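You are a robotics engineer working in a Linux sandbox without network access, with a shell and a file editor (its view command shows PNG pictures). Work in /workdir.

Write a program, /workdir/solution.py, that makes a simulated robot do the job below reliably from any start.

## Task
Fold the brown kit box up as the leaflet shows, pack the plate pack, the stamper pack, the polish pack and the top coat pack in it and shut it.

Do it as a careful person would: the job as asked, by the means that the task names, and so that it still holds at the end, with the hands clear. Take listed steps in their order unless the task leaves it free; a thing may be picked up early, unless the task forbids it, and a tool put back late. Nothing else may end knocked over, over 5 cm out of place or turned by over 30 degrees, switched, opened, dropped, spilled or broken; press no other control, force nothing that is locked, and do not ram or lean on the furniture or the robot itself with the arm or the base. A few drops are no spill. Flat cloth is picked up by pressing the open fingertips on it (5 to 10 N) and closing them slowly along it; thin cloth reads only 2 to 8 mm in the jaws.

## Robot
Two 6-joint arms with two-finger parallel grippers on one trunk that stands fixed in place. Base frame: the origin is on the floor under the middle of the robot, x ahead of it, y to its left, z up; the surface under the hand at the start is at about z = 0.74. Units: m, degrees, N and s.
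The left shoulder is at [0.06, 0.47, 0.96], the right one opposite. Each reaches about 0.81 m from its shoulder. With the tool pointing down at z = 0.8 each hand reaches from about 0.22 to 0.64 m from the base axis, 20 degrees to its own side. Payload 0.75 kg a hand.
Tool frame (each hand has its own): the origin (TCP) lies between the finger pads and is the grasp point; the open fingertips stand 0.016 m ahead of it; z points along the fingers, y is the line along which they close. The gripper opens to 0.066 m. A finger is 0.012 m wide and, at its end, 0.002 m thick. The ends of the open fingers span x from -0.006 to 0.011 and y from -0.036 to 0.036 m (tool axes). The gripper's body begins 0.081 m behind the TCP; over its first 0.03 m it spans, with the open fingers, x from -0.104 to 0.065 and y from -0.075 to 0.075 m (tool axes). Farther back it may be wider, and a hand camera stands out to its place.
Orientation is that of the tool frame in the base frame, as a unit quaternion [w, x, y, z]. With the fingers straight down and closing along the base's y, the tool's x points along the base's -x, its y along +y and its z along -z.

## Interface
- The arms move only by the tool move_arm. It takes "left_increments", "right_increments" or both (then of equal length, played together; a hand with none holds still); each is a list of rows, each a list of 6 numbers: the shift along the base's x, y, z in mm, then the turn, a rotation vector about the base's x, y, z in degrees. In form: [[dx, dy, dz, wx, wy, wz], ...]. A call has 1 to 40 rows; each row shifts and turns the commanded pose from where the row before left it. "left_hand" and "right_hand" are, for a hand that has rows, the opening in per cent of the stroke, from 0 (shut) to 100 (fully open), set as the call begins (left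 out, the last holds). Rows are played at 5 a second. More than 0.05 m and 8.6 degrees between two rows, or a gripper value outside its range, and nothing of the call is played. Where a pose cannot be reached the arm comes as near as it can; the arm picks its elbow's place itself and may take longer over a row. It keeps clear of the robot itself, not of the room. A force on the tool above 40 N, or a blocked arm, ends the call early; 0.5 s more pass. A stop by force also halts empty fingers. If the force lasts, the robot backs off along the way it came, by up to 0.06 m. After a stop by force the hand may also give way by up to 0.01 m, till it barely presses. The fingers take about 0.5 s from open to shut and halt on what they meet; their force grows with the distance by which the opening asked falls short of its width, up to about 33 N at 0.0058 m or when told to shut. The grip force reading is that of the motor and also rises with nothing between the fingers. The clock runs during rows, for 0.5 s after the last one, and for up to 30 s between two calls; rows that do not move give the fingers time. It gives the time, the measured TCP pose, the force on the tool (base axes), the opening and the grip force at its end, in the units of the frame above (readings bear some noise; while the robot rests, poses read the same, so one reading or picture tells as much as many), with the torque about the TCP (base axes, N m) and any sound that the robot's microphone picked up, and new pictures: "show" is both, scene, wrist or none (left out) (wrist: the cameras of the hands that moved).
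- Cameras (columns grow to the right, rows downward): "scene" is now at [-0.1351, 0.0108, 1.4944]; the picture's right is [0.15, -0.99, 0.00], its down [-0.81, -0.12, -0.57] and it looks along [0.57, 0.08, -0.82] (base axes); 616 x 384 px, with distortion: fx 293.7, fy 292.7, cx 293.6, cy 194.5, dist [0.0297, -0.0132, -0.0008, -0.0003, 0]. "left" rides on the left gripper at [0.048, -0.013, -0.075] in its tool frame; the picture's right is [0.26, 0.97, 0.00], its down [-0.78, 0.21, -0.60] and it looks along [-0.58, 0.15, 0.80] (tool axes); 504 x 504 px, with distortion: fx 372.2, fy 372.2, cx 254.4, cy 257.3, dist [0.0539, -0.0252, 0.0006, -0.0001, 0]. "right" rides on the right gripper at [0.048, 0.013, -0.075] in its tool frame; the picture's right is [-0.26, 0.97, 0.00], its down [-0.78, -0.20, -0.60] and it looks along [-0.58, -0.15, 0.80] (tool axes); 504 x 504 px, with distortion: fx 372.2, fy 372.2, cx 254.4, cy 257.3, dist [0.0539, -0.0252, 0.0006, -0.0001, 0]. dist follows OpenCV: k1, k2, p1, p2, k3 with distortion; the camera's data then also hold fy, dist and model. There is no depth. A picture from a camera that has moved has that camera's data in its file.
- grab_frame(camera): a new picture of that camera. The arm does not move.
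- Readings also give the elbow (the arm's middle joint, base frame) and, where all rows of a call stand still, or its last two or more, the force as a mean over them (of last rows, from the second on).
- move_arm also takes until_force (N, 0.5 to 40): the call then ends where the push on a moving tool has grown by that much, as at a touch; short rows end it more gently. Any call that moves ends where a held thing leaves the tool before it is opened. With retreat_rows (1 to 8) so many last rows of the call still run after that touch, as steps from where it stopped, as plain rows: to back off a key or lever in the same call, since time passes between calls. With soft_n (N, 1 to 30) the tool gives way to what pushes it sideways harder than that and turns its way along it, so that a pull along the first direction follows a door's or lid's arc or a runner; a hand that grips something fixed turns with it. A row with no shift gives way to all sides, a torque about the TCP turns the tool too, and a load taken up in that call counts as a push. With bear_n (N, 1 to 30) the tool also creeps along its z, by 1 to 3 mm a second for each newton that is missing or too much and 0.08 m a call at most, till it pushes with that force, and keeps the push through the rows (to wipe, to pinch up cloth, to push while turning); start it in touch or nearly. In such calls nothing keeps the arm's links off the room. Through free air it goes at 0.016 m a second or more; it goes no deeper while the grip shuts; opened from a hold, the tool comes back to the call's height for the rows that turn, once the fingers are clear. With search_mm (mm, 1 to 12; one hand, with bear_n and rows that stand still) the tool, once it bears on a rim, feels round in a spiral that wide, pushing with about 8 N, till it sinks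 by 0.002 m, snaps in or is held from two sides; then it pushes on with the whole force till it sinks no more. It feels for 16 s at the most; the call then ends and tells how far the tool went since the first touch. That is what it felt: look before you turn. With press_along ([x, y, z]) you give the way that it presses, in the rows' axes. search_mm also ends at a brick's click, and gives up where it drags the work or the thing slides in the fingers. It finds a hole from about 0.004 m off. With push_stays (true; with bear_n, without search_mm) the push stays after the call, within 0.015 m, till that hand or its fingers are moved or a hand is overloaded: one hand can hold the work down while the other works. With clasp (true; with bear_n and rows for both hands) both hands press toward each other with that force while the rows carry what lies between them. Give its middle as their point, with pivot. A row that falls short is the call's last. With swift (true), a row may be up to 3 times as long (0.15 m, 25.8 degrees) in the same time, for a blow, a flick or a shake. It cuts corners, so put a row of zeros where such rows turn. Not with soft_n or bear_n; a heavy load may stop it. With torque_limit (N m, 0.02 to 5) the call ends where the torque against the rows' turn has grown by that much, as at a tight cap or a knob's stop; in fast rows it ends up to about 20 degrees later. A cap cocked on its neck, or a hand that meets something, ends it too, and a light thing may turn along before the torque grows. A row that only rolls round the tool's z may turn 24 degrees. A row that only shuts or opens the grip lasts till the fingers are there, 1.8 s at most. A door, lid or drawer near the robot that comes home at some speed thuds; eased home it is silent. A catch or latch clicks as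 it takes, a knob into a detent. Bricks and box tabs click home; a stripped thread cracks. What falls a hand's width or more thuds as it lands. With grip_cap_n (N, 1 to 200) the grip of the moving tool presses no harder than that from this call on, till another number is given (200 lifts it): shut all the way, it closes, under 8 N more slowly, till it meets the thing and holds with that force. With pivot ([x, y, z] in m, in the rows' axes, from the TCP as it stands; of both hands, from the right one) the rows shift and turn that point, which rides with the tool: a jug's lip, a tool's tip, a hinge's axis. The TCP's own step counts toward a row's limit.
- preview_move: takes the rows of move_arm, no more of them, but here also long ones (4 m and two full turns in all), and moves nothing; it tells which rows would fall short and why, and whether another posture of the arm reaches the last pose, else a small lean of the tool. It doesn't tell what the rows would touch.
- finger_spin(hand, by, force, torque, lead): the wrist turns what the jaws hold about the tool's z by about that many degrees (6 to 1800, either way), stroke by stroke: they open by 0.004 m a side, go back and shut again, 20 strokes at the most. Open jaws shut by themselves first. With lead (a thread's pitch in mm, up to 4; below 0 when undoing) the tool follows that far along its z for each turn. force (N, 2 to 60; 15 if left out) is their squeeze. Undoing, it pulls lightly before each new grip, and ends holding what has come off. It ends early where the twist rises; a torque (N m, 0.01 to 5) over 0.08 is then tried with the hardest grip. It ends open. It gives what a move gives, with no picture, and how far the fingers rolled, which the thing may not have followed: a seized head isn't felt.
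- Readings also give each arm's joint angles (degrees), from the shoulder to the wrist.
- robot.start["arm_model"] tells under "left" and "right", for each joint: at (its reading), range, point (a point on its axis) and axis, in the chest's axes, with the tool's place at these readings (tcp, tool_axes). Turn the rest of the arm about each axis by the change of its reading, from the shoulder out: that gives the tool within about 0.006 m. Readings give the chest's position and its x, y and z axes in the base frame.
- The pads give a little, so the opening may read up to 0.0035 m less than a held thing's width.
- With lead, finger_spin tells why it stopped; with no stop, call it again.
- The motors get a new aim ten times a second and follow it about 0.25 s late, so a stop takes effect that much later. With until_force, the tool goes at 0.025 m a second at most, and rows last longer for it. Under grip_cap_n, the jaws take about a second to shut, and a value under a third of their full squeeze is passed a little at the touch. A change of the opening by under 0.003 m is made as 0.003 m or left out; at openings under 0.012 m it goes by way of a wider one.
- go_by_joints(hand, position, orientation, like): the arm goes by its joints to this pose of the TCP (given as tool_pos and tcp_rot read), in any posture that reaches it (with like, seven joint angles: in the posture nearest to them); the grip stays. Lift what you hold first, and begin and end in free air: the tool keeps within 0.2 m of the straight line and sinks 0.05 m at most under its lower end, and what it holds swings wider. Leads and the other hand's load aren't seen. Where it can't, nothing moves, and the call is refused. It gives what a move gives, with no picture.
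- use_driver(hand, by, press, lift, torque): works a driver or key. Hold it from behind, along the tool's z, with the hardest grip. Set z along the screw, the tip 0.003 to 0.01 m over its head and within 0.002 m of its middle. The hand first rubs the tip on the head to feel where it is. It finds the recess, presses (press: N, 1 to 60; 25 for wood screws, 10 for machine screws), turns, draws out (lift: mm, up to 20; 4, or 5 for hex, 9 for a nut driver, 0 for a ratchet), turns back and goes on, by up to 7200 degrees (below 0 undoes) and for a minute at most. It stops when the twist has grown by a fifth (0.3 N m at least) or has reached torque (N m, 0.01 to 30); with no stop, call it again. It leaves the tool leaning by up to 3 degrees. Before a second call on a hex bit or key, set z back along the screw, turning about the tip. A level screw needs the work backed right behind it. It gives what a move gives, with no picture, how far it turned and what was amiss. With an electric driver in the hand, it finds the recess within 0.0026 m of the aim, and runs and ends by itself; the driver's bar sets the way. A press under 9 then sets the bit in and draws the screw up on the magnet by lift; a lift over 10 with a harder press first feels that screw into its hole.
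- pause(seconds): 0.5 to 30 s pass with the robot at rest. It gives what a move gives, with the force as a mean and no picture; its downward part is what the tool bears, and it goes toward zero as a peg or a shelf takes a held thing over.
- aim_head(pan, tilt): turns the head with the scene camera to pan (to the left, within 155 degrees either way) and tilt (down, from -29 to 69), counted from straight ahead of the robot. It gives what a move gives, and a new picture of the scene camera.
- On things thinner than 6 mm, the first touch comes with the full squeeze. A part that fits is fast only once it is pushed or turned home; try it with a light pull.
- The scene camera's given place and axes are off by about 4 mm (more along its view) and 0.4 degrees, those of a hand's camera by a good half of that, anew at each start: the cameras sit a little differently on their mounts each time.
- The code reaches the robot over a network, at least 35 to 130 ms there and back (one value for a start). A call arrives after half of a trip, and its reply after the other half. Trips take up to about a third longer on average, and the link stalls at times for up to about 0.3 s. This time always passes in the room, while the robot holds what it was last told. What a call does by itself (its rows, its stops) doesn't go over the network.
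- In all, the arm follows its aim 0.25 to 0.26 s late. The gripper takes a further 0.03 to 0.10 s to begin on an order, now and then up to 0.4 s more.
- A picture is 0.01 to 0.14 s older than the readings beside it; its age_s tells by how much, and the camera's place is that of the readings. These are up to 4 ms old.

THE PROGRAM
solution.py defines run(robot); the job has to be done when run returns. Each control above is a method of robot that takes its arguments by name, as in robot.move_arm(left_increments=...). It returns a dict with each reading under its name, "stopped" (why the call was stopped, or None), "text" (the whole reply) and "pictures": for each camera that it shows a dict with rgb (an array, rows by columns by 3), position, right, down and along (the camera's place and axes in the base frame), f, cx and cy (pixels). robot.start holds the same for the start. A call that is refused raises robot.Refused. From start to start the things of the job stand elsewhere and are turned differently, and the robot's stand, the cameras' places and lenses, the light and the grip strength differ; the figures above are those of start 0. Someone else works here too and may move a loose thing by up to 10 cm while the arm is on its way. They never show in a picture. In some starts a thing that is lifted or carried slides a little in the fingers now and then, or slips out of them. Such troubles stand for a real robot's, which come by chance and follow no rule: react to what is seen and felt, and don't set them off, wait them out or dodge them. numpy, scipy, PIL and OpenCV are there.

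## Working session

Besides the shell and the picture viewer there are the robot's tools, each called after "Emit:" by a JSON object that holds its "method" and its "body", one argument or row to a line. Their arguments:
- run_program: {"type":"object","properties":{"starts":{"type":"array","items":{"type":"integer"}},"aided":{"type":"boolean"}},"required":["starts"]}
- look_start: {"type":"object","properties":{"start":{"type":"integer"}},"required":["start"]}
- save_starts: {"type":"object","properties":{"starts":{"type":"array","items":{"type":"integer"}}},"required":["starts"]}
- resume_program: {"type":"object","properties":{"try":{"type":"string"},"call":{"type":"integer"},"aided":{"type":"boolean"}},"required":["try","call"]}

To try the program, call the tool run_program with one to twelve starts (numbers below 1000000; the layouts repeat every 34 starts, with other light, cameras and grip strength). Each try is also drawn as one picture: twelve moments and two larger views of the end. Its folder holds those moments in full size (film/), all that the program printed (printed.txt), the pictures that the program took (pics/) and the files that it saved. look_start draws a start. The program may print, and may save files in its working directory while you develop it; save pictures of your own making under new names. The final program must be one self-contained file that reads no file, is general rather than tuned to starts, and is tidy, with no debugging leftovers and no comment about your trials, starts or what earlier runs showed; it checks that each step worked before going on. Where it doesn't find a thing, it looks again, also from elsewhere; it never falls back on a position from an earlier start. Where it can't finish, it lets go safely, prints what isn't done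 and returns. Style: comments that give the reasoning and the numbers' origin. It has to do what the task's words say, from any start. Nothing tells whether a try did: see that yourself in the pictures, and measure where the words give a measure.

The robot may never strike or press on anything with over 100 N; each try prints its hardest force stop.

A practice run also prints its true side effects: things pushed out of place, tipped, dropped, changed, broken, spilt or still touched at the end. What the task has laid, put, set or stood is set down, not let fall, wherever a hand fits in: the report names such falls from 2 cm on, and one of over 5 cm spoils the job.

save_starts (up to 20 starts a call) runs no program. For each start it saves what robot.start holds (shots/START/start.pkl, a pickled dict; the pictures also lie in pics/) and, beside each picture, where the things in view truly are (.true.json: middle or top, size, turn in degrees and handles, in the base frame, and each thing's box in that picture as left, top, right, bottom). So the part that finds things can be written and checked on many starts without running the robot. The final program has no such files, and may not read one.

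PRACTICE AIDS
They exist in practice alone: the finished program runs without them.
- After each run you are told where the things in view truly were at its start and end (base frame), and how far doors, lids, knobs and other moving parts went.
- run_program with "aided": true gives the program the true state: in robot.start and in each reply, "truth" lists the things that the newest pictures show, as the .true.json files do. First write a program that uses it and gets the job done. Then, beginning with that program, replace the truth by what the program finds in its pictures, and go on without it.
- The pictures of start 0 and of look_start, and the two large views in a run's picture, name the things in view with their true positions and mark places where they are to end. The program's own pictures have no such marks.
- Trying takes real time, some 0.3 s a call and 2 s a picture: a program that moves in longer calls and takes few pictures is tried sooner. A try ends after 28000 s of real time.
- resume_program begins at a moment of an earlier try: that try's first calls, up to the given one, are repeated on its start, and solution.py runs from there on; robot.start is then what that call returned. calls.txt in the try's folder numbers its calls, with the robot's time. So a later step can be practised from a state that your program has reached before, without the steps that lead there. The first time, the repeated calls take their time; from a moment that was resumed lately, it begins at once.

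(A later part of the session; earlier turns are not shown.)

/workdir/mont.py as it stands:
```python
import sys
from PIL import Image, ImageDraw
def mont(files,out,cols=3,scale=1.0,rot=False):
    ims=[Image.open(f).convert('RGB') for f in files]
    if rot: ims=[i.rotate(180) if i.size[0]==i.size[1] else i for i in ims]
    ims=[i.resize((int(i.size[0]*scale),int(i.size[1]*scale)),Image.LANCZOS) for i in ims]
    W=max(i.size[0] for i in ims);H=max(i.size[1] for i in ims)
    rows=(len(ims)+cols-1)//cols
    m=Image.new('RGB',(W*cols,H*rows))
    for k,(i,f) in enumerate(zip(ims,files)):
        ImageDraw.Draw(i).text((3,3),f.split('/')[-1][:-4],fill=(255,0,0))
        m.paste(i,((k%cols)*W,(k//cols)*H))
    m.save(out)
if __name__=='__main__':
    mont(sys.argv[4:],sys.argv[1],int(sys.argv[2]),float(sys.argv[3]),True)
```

```bash
cd /workdir && cat b.sh && wc -l src/*.py && cat src/1kin.py src/2mot.py
```

```text
cat src/1kin.py src/2mot.py src/3box.py "$@" > solution.py
   84 src/1kin.py
  169 src/2mot.py
   74 src/3box.py
   82 src/8truth.py
  143 src/9a.py
   43 src/e1.py
   46 src/e2.py
   52 src/e3.py
   53 src/e4.py
   21 src/e5.py
   32 src/kin0.py
   85 src/mot0.py
   67 src/vis0.py
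  951 total
import cv2
import numpy as np
from scipy.spatial.transform import Rotation

rad, deg, norm = np.radians, np.degrees, np.linalg.norm
U, V, Z = np.eye(3)
TABLE = 0.74
SIDE = {'left': 1.0, 'right': -1.0}


def turn(vector):
    return Rotation.from_rotvec(vector).as_matrix()


def turn_between(start, end):
    return Rotation.from_matrix(end @ start.T).as_rotvec()


def unit(vector):
    return np.asarray(vector, float) / norm(vector)


def frame(along, camera_side):
    """Tool axes with the fingers along one direction and the camera toward another."""
    z = unit(along)
    x = unit(camera_side - z * (camera_side @ z))
    return np.c_[x, np.cross(z, x), z]


# ---------------------------------------------------------------- arm geometry
# Link lengths and joint ranges are those of robot.start['arm_model'].
UPPER_ARM = np.array([0.05955, 0, 0.3])
FOREARM, WRIST_TO_TCP = 0.3, 0.1998
LINK_TO_TOOL = turn(V * np.pi / 2)
# The joints' ranges less a margin, which also keeps off the stretched elbow
# and the straight wrist, where the robot's own solver would leave our path.
LOWEST, HIGHEST = rad([-170, -100, 24, -170, 10, -172]), rad([170, 68, 175, 170, 124, 172])


def shoulder(side):
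    return np.array([0.06, 0.47 * side, 0.96])


def chain(side, q):
    """TCP place and axes, and each joint's place and axis."""
    waist = turn(Z * -side * q[0])
    upper = waist @ turn(V * q[1])
    fore = upper @ turn(V * (q[2] - np.pi / 2))
    rolled = fore @ turn(U * -side * q[3])
    bent = rolled @ turn(V * q[4])
    top = shoulder(side)
    elbow = top + upper @ UPPER_ARM
    wrist = elbow + fore[:, 0] * FOREARM
    axes = [-side * Z, waist[:, 1], waist[:, 1], -side * fore[:, 0], rolled[:, 1], -side * bent[:, 0]]
    return (wrist + bent[:, 0] * WRIST_TO_TCP, bent @ turn(U * -side * q[5]) @ LINK_TO_TOOL,
            np.array([top, top, elbow, wrist, wrist, wrist]), np.array(axes))


def forward(side, q):
    return chain(side, q)[:2]


def jacobian(side, q, spot=np.zeros(3)):
    """Turn (rows 0-2) and shift (rows 3-5) of a spot on the tool for each joint."""
    place, axes, points, lines = chain(side, q)
    return np.vstack([lines.T, np.cross(lines, place + axes @ spot - points).T])


def inverse(side, place, axes):
    """Joint angles with the elbow up and the wrist bent down; None if out of reach."""
    to_wrist = place - axes[:, 2] * WRIST_TO_TCP - shoulder(side)
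    span, upper = norm(to_wrist), norm(UPPER_ARM)
    if not 0.1 < span < upper + FOREARM:
        return None
    crank = np.arctan2(UPPER_ARM[0], UPPER_ARM[2])
    heading = np.arctan2(to_wrist[1], to_wrist[0])
    lean = (np.arctan2(norm(to_wrist[:2]), to_wrist[2]) - crank
            - np.arccos((upper ** 2 + span ** 2 - FOREARM ** 2) / (2 * upper * span)))
    bend = np.pi + crank - np.arccos((upper ** 2 + FOREARM ** 2 - span ** 2) / (2 * upper * FOREARM))
    rest = (turn(Z * heading) @ turn(V * (lean + bend - np.pi / 2))).T @ axes @ LINK_TO_TOOL.T
    return np.array([-side * heading, lean, bend, -side * np.arctan2(rest[1, 0], -rest[2, 0]),
                     np.arccos(np.clip(rest[0, 0], -1, 1)), -side * np.arctan2(rest[0, 1], rest[0, 2])])


# ---------------------------------------------------------------- motion
# The joints are springs (N m/rad, from torque readings against deflection)
# with a dead band of friction, and they hang below their command.
STIFFNESS = np.array([43, 265, 227, 10.4, 37.1, 10.4])
DEAD_BAND = rad([0.25, 0.6, 0.5, 0.17, 0.15, 0.35])
SAG = rad([0, 1.4, 0.3, 0, 0, 0])
STROKE = 0.066
FINGERTIP = np.array([0.0025, 0, 0.016])
ROW_TIME, ROW_SHIFT, ROW_TURN, ROWS_A_CALL = 0.2, 0.048, rad(8.4), 40


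class Stuck(Exception):
    """The job cannot go on."""


class Hand:
    """One arm. Its joints truly stand at their readings plus `offset`."""

    def __init__(self, name, reply):
        self.name, self.side = name, SIDE[name]
        self.offset = np.zeros(6)
        self.shift = np.zeros(3)        # what the offsets leave unexplained near the work
        self.sag = SAG.copy()
        self.heading = np.zeros(6)      # which side of its dead band each joint is on
        self.push = np.zeros(3)
        self.spot = FINGERTIP           # the point of the tool that paths are given for
        self.read(reply)
        self.goal = self.q.copy()
        self.order = self.q - self.sag
        # At the start the command stands a centimetre above the tool, straight down.
        self.command = (np.array(reply[name + '_tool_pos']) + 0.01 * Z, frame(-Z, -U))

    def read(self, reply):
        """The joint readings are rounded; the finer tool pose sharpens them."""
        rounded = rad(np.delete(reply[self.name + '_joint angles'], 2))
        axes = Rotation.from_quat(np.roll(reply[self.name + '_tcp_rot'], -1)).as_matrix()
        place, seen = forward(self.side, rounded)
        noise = np.repeat([0.002, 0.0001], 3)
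        error = np.r_[turn_between(seen, axes), reply[self.name + '_tool_pos'] - place] / noise
        slope = jacobian(self.side, rounded) / noise[:, None]
        self.q = rounded + np.linalg.solve(slope.T @ slope + np.eye(6) / 0.0006 ** 2, slope.T @ error)
        self.gap = reply[self.name + '_finger_gap']

    def restart(self):
        """After a call that fell short, the robot's command stands where the arm is."""
        self.goal, self.push = self.q.copy(), np.zeros(3)
        self.order = self.q - self.sag
        self.command = forward(self.side, self.order)

    def pose(self, q=None):
        place, axes = forward(self.side, (self.q if q is None else q) + self.offset)
        return place + self.shift + axes @ self.spot, axes

    def joints_for(self, place, axes):
        q = inverse(self.side, place - self.shift - axes @ self.spot, axes)
        if q is None or np.any(q - self.offset < LOWEST) or np.any(q - self.offset > HIGHEST):
            return None
        return q - self.offset

    def felt(self):
        """Force that the spot exerts, from how far the joints trail their orders.
        Across the fingers the soft wrist tells it to half a newton."""
        doubt = STIFFNESS * DEAD_BAND * [1.5, 1.5, 1.5, 1, 1, 1]
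        lever = jacobian(self.side, self.q + self.offset, self.spot)[3:].T
        torque = STIFFNESS * (self.order + self.sag - self.q)
        return np.linalg.lstsq(lever / doubt[:, None], torque / doubt, rcond=None)[0]

    def command_for(self, q, push):
        """The pose to order so that the joints come to q and the spot exerts `push`."""
        self.heading = np.clip(self.heading + (q - self.goal) / rad(0.08), -1, 1)
        self.goal = q
        load = jacobian(self.side, q + self.offset, self.spot)[3:].T @ push / STIFFNESS
        self.order = q + DEAD_BAND * self.heading - self.sag + load
        return forward(self.side, self.order)


def rows_between(start, end, shift, angle):
    return max(1, int(np.ceil(max(norm(end[0] - start[0]) / shift, norm(turn_between(start[1], end[1])) / angle))))


def between(start, end, share):
    return start[0] + (end[0] - start[0]) * share, turn(turn_between(start[1], end[1]) * share) @ start[1]


class Rig:
    """Both arms, moved along paths of true poses."""

    def __init__(self, robot):
        self.robot = robot
        self.hands = {name: Hand(name, robot.start) for name in SIDE}
        self.calls = 0

    def take(self, reply):
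        self.calls += 1
        self.reply = reply
        for hand in self.hands.values():
            hand.read(reply)
        log_reply(self, reply)
        return reply

    def wait(self, seconds):
        while seconds > 0:
            self.take(self.robot.pause(seconds=float(np.clip(seconds, 0.5, 30))))
            seconds -= 30

    def play(self, tracks, push=None, opening=None, rest=1, free=True, **options):
        """Play one list of joint angles for each hand, all of one length."""
        rows = {hand: [] for hand in tracks}
        before = {hand: (hand.goal, hand.push) for hand in tracks}
        for hand in tracks:
            hand.push = np.array((push or {}).get(hand, np.zeros(3)), float)
        count = len(next(iter(tracks.values())))
        for i in range(count):
            ramp = min(1, (i + 1) / min(count, 3))
            aims = {hand: hand.command_for(track[i], before[hand][1] * (1 - ramp) + hand.push * ramp)
                    for hand, track in tracks.items()}
            parts = max(rows_between(hand.command, aim, ROW_SHIFT, ROW_TURN) for hand, aim in aims.items())
            for hand, aim in aims.items():
                row = np.r_[(aim[0] - hand.command[0]) * 1000, deg(turn_between(hand.command[1], aim[1]))]
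                rows[hand] += [list(row / parts)] * parts
                hand.command = aim
        for hand, gap in (opening or {}).items():
            options[hand.name + '_hand'] = float(np.clip(100 * gap / STROKE, 0, 100))
        rows = {hand.name + '_increments': part + [[0.0] * 6] * rest for hand, part in rows.items()}
        for first in range(0, len(next(iter(rows.values()))), ROWS_A_CALL):
            reply = self.take(self.robot.move_arm(
                **{key: part[first:first + ROWS_A_CALL] for key, part in rows.items()}, **options))
            if reply['stopped'] or 'out of reach' in reply['text']:
                for hand in tracks:
                    hand.restart()
                raise Stuck('the arm fell short: %s' % (reply['stopped'] or 'out of reach'))
        if free:
            for hand in tracks:
                moved = np.abs(hand.goal - before[hand][0]) > rad(0.4)
                hand.sag = hand.sag + 0.6 * moved * (hand.q - hand.goal)

    def move(self, paths, speed=0.1, spin=35, **options):
        """Straight lines through each hand's list of poses, the hands in step."""
        last = {hand: hand.pose(hand.goal) for hand in paths}
        tracks = {hand: [] for hand in paths}
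        for i in range(max(map(len, paths.values()))):
            aims = {hand: path[min(i, len(path) - 1)] for hand, path in paths.items()}
            count = max(rows_between(last[hand], aim, speed * ROW_TIME, rad(spin) * ROW_TIME)
                        for hand, aim in aims.items())
            for hand, aim in aims.items():
                tracks[hand] += [hand.joints_for(*between(last[hand], aim, (k + 1) / count)) for k in range(count)]
                if any(q is None for q in tracks[hand]):
                    raise Stuck('the %s hand cannot reach %s' % (hand.name, aim[0].round(3)))
            last = aims
        self.play(tracks, **options)

    def swing(self, aims, **options):
        """Through free air by the joints, which cannot run into a joint's stop."""
        ends = {hand: hand.joints_for(*aim) for hand, aim in aims.items()}
        for hand, end in ends.items():
            if end is None:
                raise Stuck('the %s hand cannot reach %s' % (hand.name, aims[hand][0].round(3)))
        count = max(max(rows_between(hand.pose(hand.goal), aims[hand], 0.035, rad(7)),
                        int(np.abs(end - hand.goal).max() / rad(7.5))) for hand, end in ends.items())
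        self.play({hand: np.linspace(hand.goal, end, count + 1)[1:] for hand, end in ends.items()}, **options)

    def settle(self, hand, pose, within=0.0015, **options):
        """Go to a pose in free air and take out what the arm trails by."""
        for _ in range(3):
            self.move({hand: [pose]}, **options)
            if norm(hand.pose()[0] - pose[0]) < within:
                break
```

```bash
cd /workdir && cat src/3box.py src/8truth.py src/9a.py
```

```text
# ---------------------------------------------------------------- the box
# The box's own frame, in mm: u toward the side that is far from the robot, v toward
# the lid, z up, from the middle of the base. It is mirrored with the layout, so
# one set of moves serves whichever way the lid points.
CARD = 1.5


def both_halves(half):
    return half + [(-u, v) for u, v in reversed(half)]


# name: (parent, a point on the crease, direction from the crease out, outline when flat)
PANELS = {
    'base': (None, (0, 0), U, both_halves([(91, -94.6), (91, 94.6)])),
    'front': ('base', (0, -94.6), -V, both_halves([(93, -94.6), (93, -146.7)])),
    'top': ('front', (0, -146.7), -V, both_halves([(89.3, -146.7), (89.3, -151.4)])),
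    'inner': ('top', (0, -151.4), -V, both_halves([(89.3, -151.4), (86.3, -201)])),
    'back': ('base', (0, 94.6), V, both_halves([(91, 94.6), (91, 146.7)])),
    'lid': ('back', (0, 146.7), V, both_halves([(87.5, 146.7), (87.5, 328.7)])),
    'flap': ('lid', (0, 328.7), V, both_halves([(85, 328.7), (72, 373)])),
}
for _end, _sign in (('far', 1), ('near', -1)):
    for _name, _parent, _crease, _out, _outline in (
            ('side', 'base', (91, 0), U, [(91, -92.1), (143.2, -92.1), (143.2, 92.1), (91, 92.1)]),
            ('front ear', _end + ' side', (117, -92.1), -V,
             [(93.5, -92.1), (93.5, -151), (132, -151), (141.7, -131), (141.7, -92.1)]),
            ('back ear', _end + ' side', (117, 92.1), V,
             [(93.5, 92.1), (93.5, 148), (132, 148), (141.7, 129), (141.7, 92.1)]),
            ('wing', 'lid', (87.5, 240), U,
             [(87.5, 151.5), (103, 157), (117, 173), (130, 200), (130, 308), (87.5, 325.4)])):
        PANELS[_end + ' ' + _name] = (_parent, (_sign * _crease[0], _crease[1]), _out * [_sign, 1, 1],
                                      [(_sign * u, v) for u, v in _outline])


def fold(out, angle):
    """The turn that lifts the direction `out` toward z by an angle in degrees."""
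    return (np.eye(3) + np.sin(rad(angle)) * (np.outer(Z, out) - np.outer(out, Z))
            + (np.cos(rad(angle)) - 1) * (np.outer(out, out) + np.outer(Z, Z)))


class Box:
    def __init__(self, x, y, yaw, mirror):
        """yaw turns the robot's x into u; mirror is +1 with the lid to the left."""
        self.x, self.y, self.yaw, self.mirror = x, y, yaw, mirror
        self.angle = {name: 0.0 for name in PANELS if name != 'base'}

    @property
    def axes(self):
        return turn(Z * self.yaw) * [1, self.mirror, 1]

    def world(self, point):
        return np.asarray(point) / 1000 @ self.axes.T + [self.x, self.y, TABLE]

    def local(self, place):
        return (place - [self.x, self.y, TABLE]) @ self.axes * 1000

    def pose(self, point, along, camera_side):
        return self.world(point), frame(self.axes @ along, self.axes @ camera_side)

    def placing(self, name, angles=None):
        """Matrix and shift that carry a panel from its flat place to where it is now."""
        parent, crease, out, _ = PANELS[name]
        if parent is None:
            return np.eye(3), np.zeros(3)
        matrix, shift = self.placing(parent, angles)
        own = fold(out, (angles or {}).get(name, self.angle[name]))
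        crease = np.r_[crease, CARD / 2]
        return matrix @ own, shift + matrix @ (crease - own @ crease)

    def on(self, name, flat, angles=None):
        matrix, shift = self.placing(name, angles)
        return np.asarray(flat) @ matrix.T + shift


import pickle, builtins, time
from scipy.ndimage import map_coordinates
np.set_printoptions(precision=2,suppress=True,linewidth=200)
def print(*a): builtins.print(*a,file=open("out.txt","a"))
def log_reply(rig,r):
    for l in r['text'].split('\n'):
        if 'sound' in l or 'hear' in l or 'short' in l: print('   ',rig.calls,l[:200])
def truth(r): return {t['name'].replace('brown kit box ',''):t for t in r['truth']}
def tname(box,n):
    a,b=('right','left') if box.mirror>0 else ('left','right')
    return {'front':'front wall','top':'wall top','inner':'inner wall','back':'back wall','flap':'lid flap'}.get(n,n.replace('far',a).replace('near',b).replace('wing','lid wing'))
def true_box(r,box=None):
    T=truth(r)
    if 'brown kit box' not in T: return box
    b=T['brown kit box']; c=np.array(b['centre']); yaw=rad(b['yaw'])
    if 'back wall' in T and 'front wall' in T:
        d=np.array(T['back wall']['pivot'])-T['front wall']['pivot']; yaw=np.arctan2(d[1],d[0])-np.pi/2
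    if 'lid flap' in T and abs(T['lid flap']['pivot'][2]-.741)<.003:
        d=np.array(T['lid flap']['pivot'])-c; yaw=np.arctan2(d[1],d[0])-np.pi/2
    m=box.mirror if box else (1 if np.cos(yaw)>0 else -1)
    if m<0: yaw-=np.pi
    box=box or Box(0,0,0,m); box.x,box.y,box.yaw=c[0],c[1],(yaw+np.pi)%(2*np.pi)-np.pi; box.tilt=b['tilt']
    for n in box.angle:
        if tname(box,n) in T: box.angle[n]=T[tname(box,n)]['now']
    return box
def state(box): return ' '.join(f"{''.join(w[0] for w in n.split()) if ' ' in n else n}={a:.0f}" for n,a in box.angle.items() if abs(a)>.5)+f' | {box.x*1000:.0f} {box.y*1000:.0f} {deg(box.yaw):.1f} t{getattr(box,"tilt",0)}'
def proj(p,P):
    d=P-p['position']; x=d@p['right']; y=d@p['down']; z=d@p['along']
    x=x/z;y=y/z;k1,k2,p1,p2,k3=p['dist'];r2=x*x+y*y;s=1+k1*r2+k2*r2*r2+k3*r2**3
    return np.stack([p['cx']+p['f']*(x*s+2*p1*x*y+p2*(r2+2*x*x)),p['cy']+p['fy']*(y*s+p1*(r2+2*y*y)+2*p2*x*y)],-1)
from scipy.ndimage import map_coordinates
np.set_printoptions(precision=2,suppress=True,linewidth=200)
half=[(0,-201.0),(32,-201),(34,-203),(67,-203),(69,-201),(86.3,-201.0),(89.3,-146.5),(93,-146.5),(93.5,-151),(132,-151),(141.7,-131),(141.7,-91.3),(143.2,-91.3),(143.2,93),(141.7,93),(141.7,129),(132,148),(93.5,148),(89,147),(89,151.5),(103,157),(117,173),(130,200),(130,308),(88.5,325),(88,329),(85,329),(72,373),(0,373)]
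OUT=np.array(half+[(-x,y) for x,y in half[-2:0:-1]])/1000
def brown(rgb):
    a=cv2.GaussianBlur(rgb.astype(np.float32),(0,0),0.8)+4
    return (a[...,0]-a[...,2])/(a[...,0]+a[...,2]), a.mean(2)
def samples(step=0.004):
    P=[];N=[]
    for a,b in zip(OUT,np.roll(OUT,-1,0)):
        L=np.linalg.norm(b-a)
        if L<0.01: continue
        n=int(L/step); t=(np.arange(n)+.5)/n
        P.append(a+t[:,None]*(b-a)); d=(b-a)/L; N.append(np.tile([d[1],-d[0]],(n,1)))
    return np.vstack(P),np.vstack(N)
def moved(p,x,c):
    R=turn(x[:3]); q=dict(p)
    for k in('right','down','along'): q[k]=R@p[k]
    q['position']=c+R@(p['position']-c)+x[3:]; return q
def fit(p,pose,tcp):
    b,v=brown(p['rgb']); P,N=samples(); R=turn(Z*pose[2])
    P3=np.c_[P,P[:,0]*0+.0012]@R.T+[pose[0],pose[1],.74]; N3=np.c_[N,N[:,0]*0]@R.T
    dark=cv2.dilate((v<55).astype(np.uint8),np.ones((7,7)))
    x=np.zeros(6)
    for it,rng in enumerate([40,40,30,20,12,8,5,4,3,3]):
        q=moved(p,x,tcp); uv=proj(q,P3); 
        T3=np.cross([0,0,1],N3); t=proj(q,P3+T3*.001)-uv; t/=np.linalg.norm(t,axis=1)[:,None]; n=np.c_[t[:,1],-t[:,0]]
        n*=np.sign(((proj(q,P3+N3*.001)-uv)*n).sum(1))[:,None]
        ok=(uv>3).all(1)&(uv<500).all(1)&((P3-q['position'])@q['along']>.03)
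        s=np.arange(-rng-3,rng+3.1,.5); S=uv[:,None]+s[None,:,None]*n[:,None]
        B=map_coordinates(b,[S[...,1],S[...,0]],order=1,mode='nearest'); V=map_coordinates(v,[S[...,1],S[...,0]],order=1,mode='nearest'); Dk=map_coordinates(dark,[S[...,1],S[...,0]],order=0,cval=1)
        g=(B[:,:-6]-B[:,6:])*(Dk[:,3:-3]==0)*(B[:,6:]<b0(b,v)-.09); k=g.argmax(1); i=np.arange(len(k)); ok&=(g[i,k]>.06)&(k>0)&(k<g.shape[1]-1)
        kk=np.clip(k,1,g.shape[1]-2); den=g[i,kk-1]-2*g[i,kk]+g[i,kk+1]; d=s[3:-3][k]+.25*(g[i,kk-1]-g[i,kk+1])/np.where(den<0,den,-1)
        if ok.sum()<25: return None
        J=np.stack([((proj(moved(p,x+np.eye(6)[j]*1e-5,tcp),P3)-uv)*n).sum(1)/1e-5 for j in range(6)],1)[ok]; r=d[ok]
        dx=np.zeros(6); W0=np.diag([1/.06]*3+[1/.008]*3)**2
        for k in range(10):
            e=r-J@dx; sg=max(.6,rng/6); w=1/(1+(e/sg)**2)/sg**2
            H=J.T@(J*w[:,None])+W0; dx=np.linalg.solve(H,J.T@(w*r)-W0@x)
        x+=dx
    return x,np.sqrt(np.diag(np.linalg.inv(H))),np.median(abs(e)),ok.sum(),proj(moved(p,x,tcp),P3),ok,H-W0,W0
def b0(b,v): return np.percentile(b[v>70],90)

def calib(rig,A,box):
    H=np.eye(6)/rad(3)**2; g=np.zeros(6); s=A.side; pose=(box.x,box.y,box.yaw+(np.pi if box.mirror<0 else 0)); D=frame(-Z,-U)
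    for p,R in [(np.array([.33,.2*s,.935]),turn(Z*-s*rad(a))@turn(V*rad(10))@D) for a in (20,60)]+[(np.array([.36,.1*s,.865]),turn(Z*-s*rad(40))@turn(V*rad(-10))@turn(Z*rad(-s*10))@D)]:
        rig.swing({A:(p,R)},show='wrist',rest=2); r=rig.reply; pic=r['pictures'][A.name]; o=fit(pic,pose,np.array(r[A.name+'_tool_pos']))
        if o is None or o[2]>.5: print('bad view'); continue
        C=np.linalg.inv(o[6]+o[7])+np.diag([rad(.3)]*3+[.0015]*3)**2; J=jacobian(s,A.q); W=np.linalg.inv(C)
        H+=J.T@W@J; g+=J.T@W@o[0]; A.offset=np.linalg.solve(H,g)
    print(A.name,'off',deg(A.offset))
    rig.swing({A:(np.array([.33,.33*s,.95]),D)})
def leaning(toward, lean, aside=np.zeros(3), slant=0):
    """Fingers down, their tips leading by `lean` degrees one way and `slant` another."""
    along = toward * np.sin(rad(lean)) - Z * np.cos(rad(lean))
    return along * np.cos(rad(slant)) + aside * np.sin(rad(slant))

def save(job,tag):
    rig=job.rig; job.look('SAVE '+tag); rig.wait(.5)
    pickle.dump((rig.calls,{n:{k:(tuple(np.asarray(x).tolist() for x in v) if k=='command' else np.asarray(v).tolist()) for k,v in h.__dict__.items() if k not in('name','side')} for n,h in rig.hands.items()},dict(job.box.__dict__)),open(tag+'.pkl','wb'))
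def load(robot,data):
    job=Job.__new__(Job); rig=job.rig=Rig(robot); rig.calls=data[0]; job.box=Box(0,0,0,1); job.box.__dict__.update(data[2])
    for n,d in data[1].items():
        for k,v in d.items(): setattr(rig.hands[n],k,tuple(np.array(x) for x in v) if k=='command' else np.array(v))
    job.F, job.L = (rig.hands[n] for n in (('left','right') if job.box.mirror<0 else ('right','left')))
    return job
class Job:
    def __init__(self, robot):
        self.rig = Rig(robot); self.box = true_box(robot.start)
        self.F, self.L = (self.rig.hands[n] for n in (('left','right') if self.box.mirror<0 else ('right','left')))
    def look(self, tag=None):
        true_box(self.rig.robot.grab_frame(camera='scene'), self.box); self.rig.calls+=1
        if tag: print(self.rig.calls, tag, state(self.box))
    def tip(self, hand): return self.box.local(hand.pose()[0])
    def use(self, hand, gap=0, toward=None, axes=None):
        hand.spot = FINGERTIP + (0 if toward is None else V*np.sign(axes[:,1]@self.box.axes@toward)*(gap/2+.001))
    def approach(self, hand, pose, gap, height=130):
        here, axes = hand.pose(hand.goal); z = TABLE+height/1000
        if here[2] < z-.005: self.rig.move({hand:[(np.r_[here[:2],z],axes)]}, speed=.15)
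        self.rig.swing({hand:(np.r_[pose[0][:2],max(z,pose[0][2])],pose[1])}, opening={hand:gap})
        self.rig.settle(hand, pose, speed=.15)
    def hold(self, hand, point, along, camera_side, force=28):
        at = lambda z: self.box.pose(np.r_[point,z], along, camera_side)
        self.use(hand); self.approach(hand, at(20), 0)
        self.rig.move({hand:[at(2)]}, speed=.03, free=False)
        self.rig.move({hand:[at(self.tip(hand)[2]-1)]}, free=False, push={hand:-force*Z})
    def brace(self, hand, force):
        self.rig.play({hand:[hand.goal]}, free=False, rest=0, push={hand:self.box.axes@force+Z*hand.push[2]})
    def pry(self, hand, holder, name, edge, inward, aside, slant, camera_side):
        box, rig = self.box, self.rig
        edge = np.r_[edge, 0.]
        def at(depth, z, lean):
            along = leaning(inward, lean, aside, slant); pad = inward*np.cos(rad(lean))+Z*np.sin(rad(lean))
            x = np.cross(pad, along)
            return box.pose(edge+inward*depth+Z*z, along, x*np.sign(x@camera_side))
        def correct(force): return hand.push+0.8*(box.axes@inward*force-hand.felt())*[1,1,0]
        def meet(lean, force):
            rig.settle(hand, at(-10,14,lean), within=.002)
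            rig.move({hand:[at(-10,-1,lean)]}, speed=.03, free=False)
            floor = self.tip(hand)[2]
            rig.move({hand:[at(-1,floor-1,lean)]}, speed=.03, free=False, push={hand:box.axes@inward*force})
            for _ in range(3):
                if norm(correct(force)-hand.push)<.4: break
                rig.play({hand:[hand.goal]}, free=False, rest=0, push={hand:correct(force)})
            return floor
        self.use(hand, STROKE, -inward, at(0,0,8)[1]); self.approach(hand, at(-10,14,8), STROKE)
        self.brace(holder, -2*inward)
        for attempt in range(6):
            floor = meet(8, 2); o=f'  pry {name} {self.tip(hand).round(1)}'
            for z in range(1,14):
                rig.move({hand:[at(-1,floor+z,8)]}, free=False, rest=0, push={hand:correct(2)})
                if self.tip(hand)[2] > floor+1.8: break
            o+=f' {z} {self.tip(hand).round(1)}'
            rig.move({hand:[at(-9,floor+z,8)]}, free=False)
            floor = meet(15, 2.5); o+=f' | {self.tip(hand).round(1)}'
            rig.move({hand:[at(z*z/104-1,floor+z,15+z*.3) for z in (6,12,18)]}, speed=.03, free=False, push={hand:hand.push})
            self.look(); up = box.on(name, edge)[2]; print(o, self.tip(hand).round(1), 'up', round(up,1))
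            if up > 10: break
            rig.move({hand:[at(-10,floor+18,15)]}, free=False)
        else: raise Stuck('pry')
        self.brace(holder, 0*inward)
        return at, floor
    def outward(self, hand, *places):
        away = [(p-shoulder(hand.side))*[1,1,0] for p in places]; far=max(map(norm,away)); d=unit(sum(map(unit,away)))
        return frame(leaning(d, deg(np.arcsin(np.clip((far-.5)/.216,0,.6)))), -d)
    def touch(self, aims, force):
        for hand,(place,axes) in aims.items(): self.use(hand); self.approach(hand,(place+.02*Z,axes),0)
        self.rig.move({h:[(p+.001*Z,a)] for h,(p,a) in aims.items()}, speed=.03, free=False)
        self.rig.move({h:[(np.r_[p[:2],h.pose()[0][2]-.001],a)] for h,(p,a) in aims.items()}, free=False, push={h:-force*Z for h in aims})
    def slide(self, hands, x, y, yaw):
        box=self.box; paths={}; push={}
        for h in hands:
            place,axes=h.pose(h.goal); point=box.local(place)
            paths[h]=[(Box(box.x+(x-box.x)*t,box.y+(y-box.y)*t,box.yaw+(yaw-box.yaw)*t,box.mirror).world(point),axes) for t in np.linspace(0,1,6)[1:]]
            push[h]=h.push[2]*(Z-.2*unit(paths[h][-1][0]-place+1e-6))
        self.rig.move(paths,speed=.06,free=False,push=push,rest=2)
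        self.rig.play({h:[h.goal] for h in hands},free=False,rest=0,push={h:h.push[2]*Z for h in hands})
        self.look('slid')
    def lift(self, *hands, height=130):
        self.rig.move({h:[(h.pose(h.goal)[0]+.012*Z,h.pose(h.goal)[1])] for h in hands},speed=.04,free=False,rest=0)
        self.rig.move({h:[(np.r_[h.pose(h.goal)[0][:2],TABLE+height/1000],h.pose(h.goal)[1])] for h in hands},speed=.15)
    def drag(self, x, y, yaw):
        goal=Box(x,y,yaw,self.box.mirror)
        self.touch({h:(self.box.world(p),self.outward(h,self.box.world(p),goal.world(p))) for h,p in((self.F,(0,-120,0)),(self.L,(0,220,0)))},10)
        self.slide((self.F,self.L),x,y,yaw); self.lift(self.F,self.L); self.look('dragged')
    def side(self, end):
        s = 1 if end=='far' else -1; name=end+' side'; F=self.F
        at, floor = self.pry(F, self.L, name, (s*143.2,-65), -s*U, V, 25 if s>0 else 10, -V)
        arc = lambda t: at(52.2-36*np.cos(rad(t))-2*np.sin(rad(t)), floor+36*np.sin(rad(t))-2*np.cos(rad(t)), np.interp(t,[60,120],[20,12]))
        self.rig.move({F:[arc(a) for a in np.linspace(25,158,8)]}, speed=.08, free=False); self.rig.wait(9); self.look('held')
        self.rig.move({F:[arc(a) for a in np.linspace(158,60,6)]}, speed=.1, free=False); self.look('rest')
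    def ear(self, hand, end, wall, along, camera_side, most=150, hold=0):
        s = 1 if end=='far' else -1; t = -1 if wall=='front' else 1; name=f'{end} {wall} ear'; box=self.box
        arc = lambda a: box.pose(np.array([s*91,t*92.1,30])+36*np.array([-s*np.sin(rad(a)),t*np.cos(rad(a)),0])+9*np.array([s*np.cos(rad(a)),t*np.sin(rad(a)),0]), along, camera_side)
        self.use(hand); self.approach(hand, arc(-25), 0, height=90)
        self.rig.move({hand:[arc(a) for a in np.linspace(-10,most,9)]}, speed=.08, free=False); self.rig.wait(hold); self.look(name)
        self.rig.move({hand:[arc(a) for a in np.linspace(most,40,5)]}, speed=.1, free=False); self.look('rest')

    def front(self):
        F,rig,box=self.F,self.rig,self.box
        at, floor = self.pry(F, self.L, 'inner', (0,-201), V, U, 15, -U)
        arc=lambda t,r,lean: at(106.4-r*np.cos(rad(t))-2*np.sin(rad(t)), floor+r*np.sin(rad(t))-2*np.cos(rad(t)), lean)
        rig.move({F:[arc(20,95,30),arc(30,75,35),arc(45,55,35),arc(70,42,30),arc(95,40,25)]},speed=.06,free=False); rig.wait(4); self.look('front up')
        rig.move({F:[arc(70,42,35),arc(40,60,45),arc(20,110,35)]},speed=.1,free=False); self.look('rest')
        # the inner finger leads
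        gap=.036
        def fork(v,z,lean,gap=gap):
            p,R=at(v+201,z+floor*.6,lean); return p-box.axes@(V*np.cos(rad(lean))+Z*np.sin(rad(lean)))*(gap+.002)*np.array([1,1,1]),R
        self.use(F,gap,-V,at(0,0,8)[1]); rig.move({F:[fork(-190,50,35)]},opening={F:gap})
        over=lambda t,r=30: (-92-r*np.cos(rad(t))-2*np.sin(rad(t)),53+r*np.sin(rad(t))-2*np.cos(rad(t)))
        rig.move({F:[fork(-150,65,35),fork(-120,78,30),fork(*over(90),25)]},speed=.06,free=False); self.look('o90')
        rig.move({F:[fork(*over(t),np.interp(t,[90,180],[25,0])) for t in (110,130,150,170,185)]},speed=.04,free=False); self.look('o185')
        rig.move({F:[fork(-60,28,0)]},speed=.03,free=False,show='wrist'); self.look('down')
        self.use(F); R=at(0,0,0)[1]
        for g,z,v in((.026,24,-83.5),(.016,20,-88),(.008,18,-92)):
            rig.move({F:[(box.world((0,v,z+floor*.6)),R)]},speed=.02,free=False,opening={F:g},rest=2); self.look(f'g{g} {F.gap}')
        for cap in (5,10,20):
            rig.play({F:[F.goal]},free=False,opening={F:0},grip_cap_n=cap,rest=5); self.look(f'cap{cap} {F.gap} {rig.reply[F.name+"_finger_force"]}')
        rig.play({F:[F.goal]},free=False,opening={F:.03},rest=3); self.look('open')
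        self.lift(F); self.look('left'); rig.robot.grab_frame(camera=F.name)

def run(robot):
    job=Job(robot); rig=job.rig; F,L=job.F,job.L; box=job.box
    rig.swing({h:(np.array([.33,.33*h.side,.96]),frame(-Z,-U)) for h in (F,L)})
    for h in (F,L): calib(rig,h,job.box)
    job.drag(.42,.10*F.side,0)
    job.hold(L,(0,80),unit([.3,-.55,-1]),unit([-.3,1,0]))
    job.side('near'); job.lift(F)
    job.slide((L,),.375,box.y,box.yaw)
    job.side('far')
    job.ear(F,'far','front',-Z,unit([-.3,-1,0]))
    job.ear(F,'near','front',-Z,unit([-.3,-1,0]))
    save(job,'ears')
    job.front()
    save(job,'front')
```

```bash
cd /workdir && ls runs | tail -5; ls runs/019* runs/019*/* | head -60; cat runs/019*/out.txt; ls v | head -80
```

```text
015_start16
016_start16
017_start16
018_start16
019_start16
runs/019_start16/calls.txt
runs/019_start16/film.png
runs/019_start16/out.txt
runs/019_start16/printed.txt
runs/019_start16/solution.py

runs/019_start16:
calls.txt
film
film.png
out.txt
pics
printed.txt
solution.py

runs/019_start16/film:
00_0s.png
01_19s.png
02_34s.png
03_48s.png
04_65s.png
05_75s.png
06_82s.png
07_99s.png
08_110s.png
09_125s.png
10_143s.png
11_155s.png

runs/019_start16/pics:
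000_left.json
000_left.png
000_right.json
000_right.png
000_scene.json
000_scene.png
002_left.json
002_left.png
003_left.json
003_left.png
005_left.json
005_left.png
007_right.json
007_right.png
009_right.json
009_right.png
010_right.json
010_right.png
025_scene.json
025_scene.png
028_scene.json
028_scene.png
057_scene.json
057_scene.png
077_scene.json
077_scene.png
097_scene.json
097_scene.png
119_scene.json
119_scene.png
left off [-0.21 -2.9   4.12  4.53 -5.69  4.38]
right off [ 1.14  0.22  1.35 -2.58 -1.91  4.14]
20 slid  | 420 102 -2.3 t0
23 dragged  | 420 102 -2.3 t0
  pry near side [-121.2  -64.8   12.5] 1 [-117.5  -66.7   12.9] | [-125.1  -68.2   11.9] [-121.3  -78.1   25. ] up 0.0
  pry near side [-125.1  -58.8   11.6] 1 [-119.5  -58.    14.1] | [-115.7  -74.1   12.7] [-116.5  -79.    27.2] up 0.0
  pry near side [-124.9  -66.2   10.4] 1 [-121.1  -67.5   11. ] | [-118.4  -67.3   13.2] [-119.3  -71.1   28.7] up 0.0
  pry near side [-126.   -63.8   10.8] 1 [-124.   -64.4   11.4] | [-121.3  -66.7   13.1] [-120.9  -72.9   28.2] up 0.0
  pry near side [-127.8  -73.     9.4] 1 [-126.2  -75.8    9.1] | [-119.6  -70.5   12.5] [-120.4  -76.2   26.8] up 0.0
  pry near side [-123.3  -68.5   10.8] 1 [-118.9  -70.4   10.8] | [-121.8  -72.7   11.5] [-121.7  -77.7   25.6] up 0.0
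a.png
b.png
m0.png
m1.png
m2.png
m3.png
```

View /workdir/start0/pics/000_scene.png

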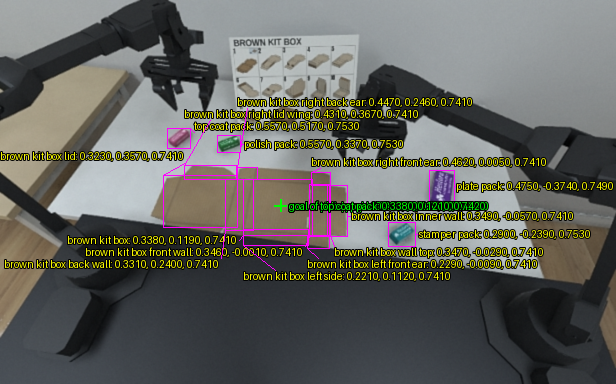

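```bash
cd /workdir && python3 mont.py v/a.png 2 1 runs/019_start16/film/05_75s.png runs/019_start16/film/06_82s.png runs/019_start16/film/07_99s.png runs/019_start16/film/08_110s.png; sed -n 20,62p runs/019_start16/calls.txt | cut -c1-220; cat runs/019_start16/printed.txt | tail -20
```

```text
20 33.9 s grab_frame
21 35.0 s move_arm
22 36.5 s move_arm
23 36.6 s grab_frame
24 38.6 s move_arm
25 40.2 s move_arm
26 41.1 s move_arm
27 42.7 s move_arm
28 43.9 s move_arm
29 46.5 s move_arm
30 48.0 s move_arm
31 48.8 s move_arm
32 49.8 s move_arm
33 51.1 s move_arm
34 52.3 s move_arm
35 53.1 s move_arm
36 53.9 s move_arm
37 54.6 s move_arm
38 55.4 s move_arm
39 56.4 s move_arm
40 57.7 s move_arm
41 59.0 s move_arm
42 60.2 s move_arm
43 61.1 s move_arm
44 61.9 s move_arm
45 62.6 s move_arm
46 64.6 s move_arm
47 64.7 s grab_frame
48 65.9 s move_arm
49 67.0 s move_arm
50 68.4 s move_arm
51 69.7 s move_arm
52 70.5 s move_arm
53 71.3 s move_arm
54 72.0 s move_arm
55 72.8 s move_arm
56 73.8 s move_arm
57 75.0 s move_arm
58 76.3 s move_arm
59 77.5 s move_arm
60 78.3 s move_arm
61 79.1 s move_arm
62 79.8 s move_arm
Traceback (most recent call last):
  File "solution.py", line 545, in run
    job.side('near'); job.lift(F)
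    ~~~~~~~~^^^^^^^^
  File "solution.py", line 505, in side
    at, floor = self.pry(F, self.L, name, (s*143.2,-65), -s*U, V, 25 if s>0 else 10, -V)
                ~~~~~~~~^^^^^^^^^^^^^^^^^^^^^^^^^^^^^^^^^^^^^^^^^^^^^^^^^^^^^^^^^^^^^^^^
  File "solution.py", line 477, in pry
    else: raise Stuck('pry')
          ^^^^^^^^^^^^^^^^^^
<run_path>.Stuck: pry
```

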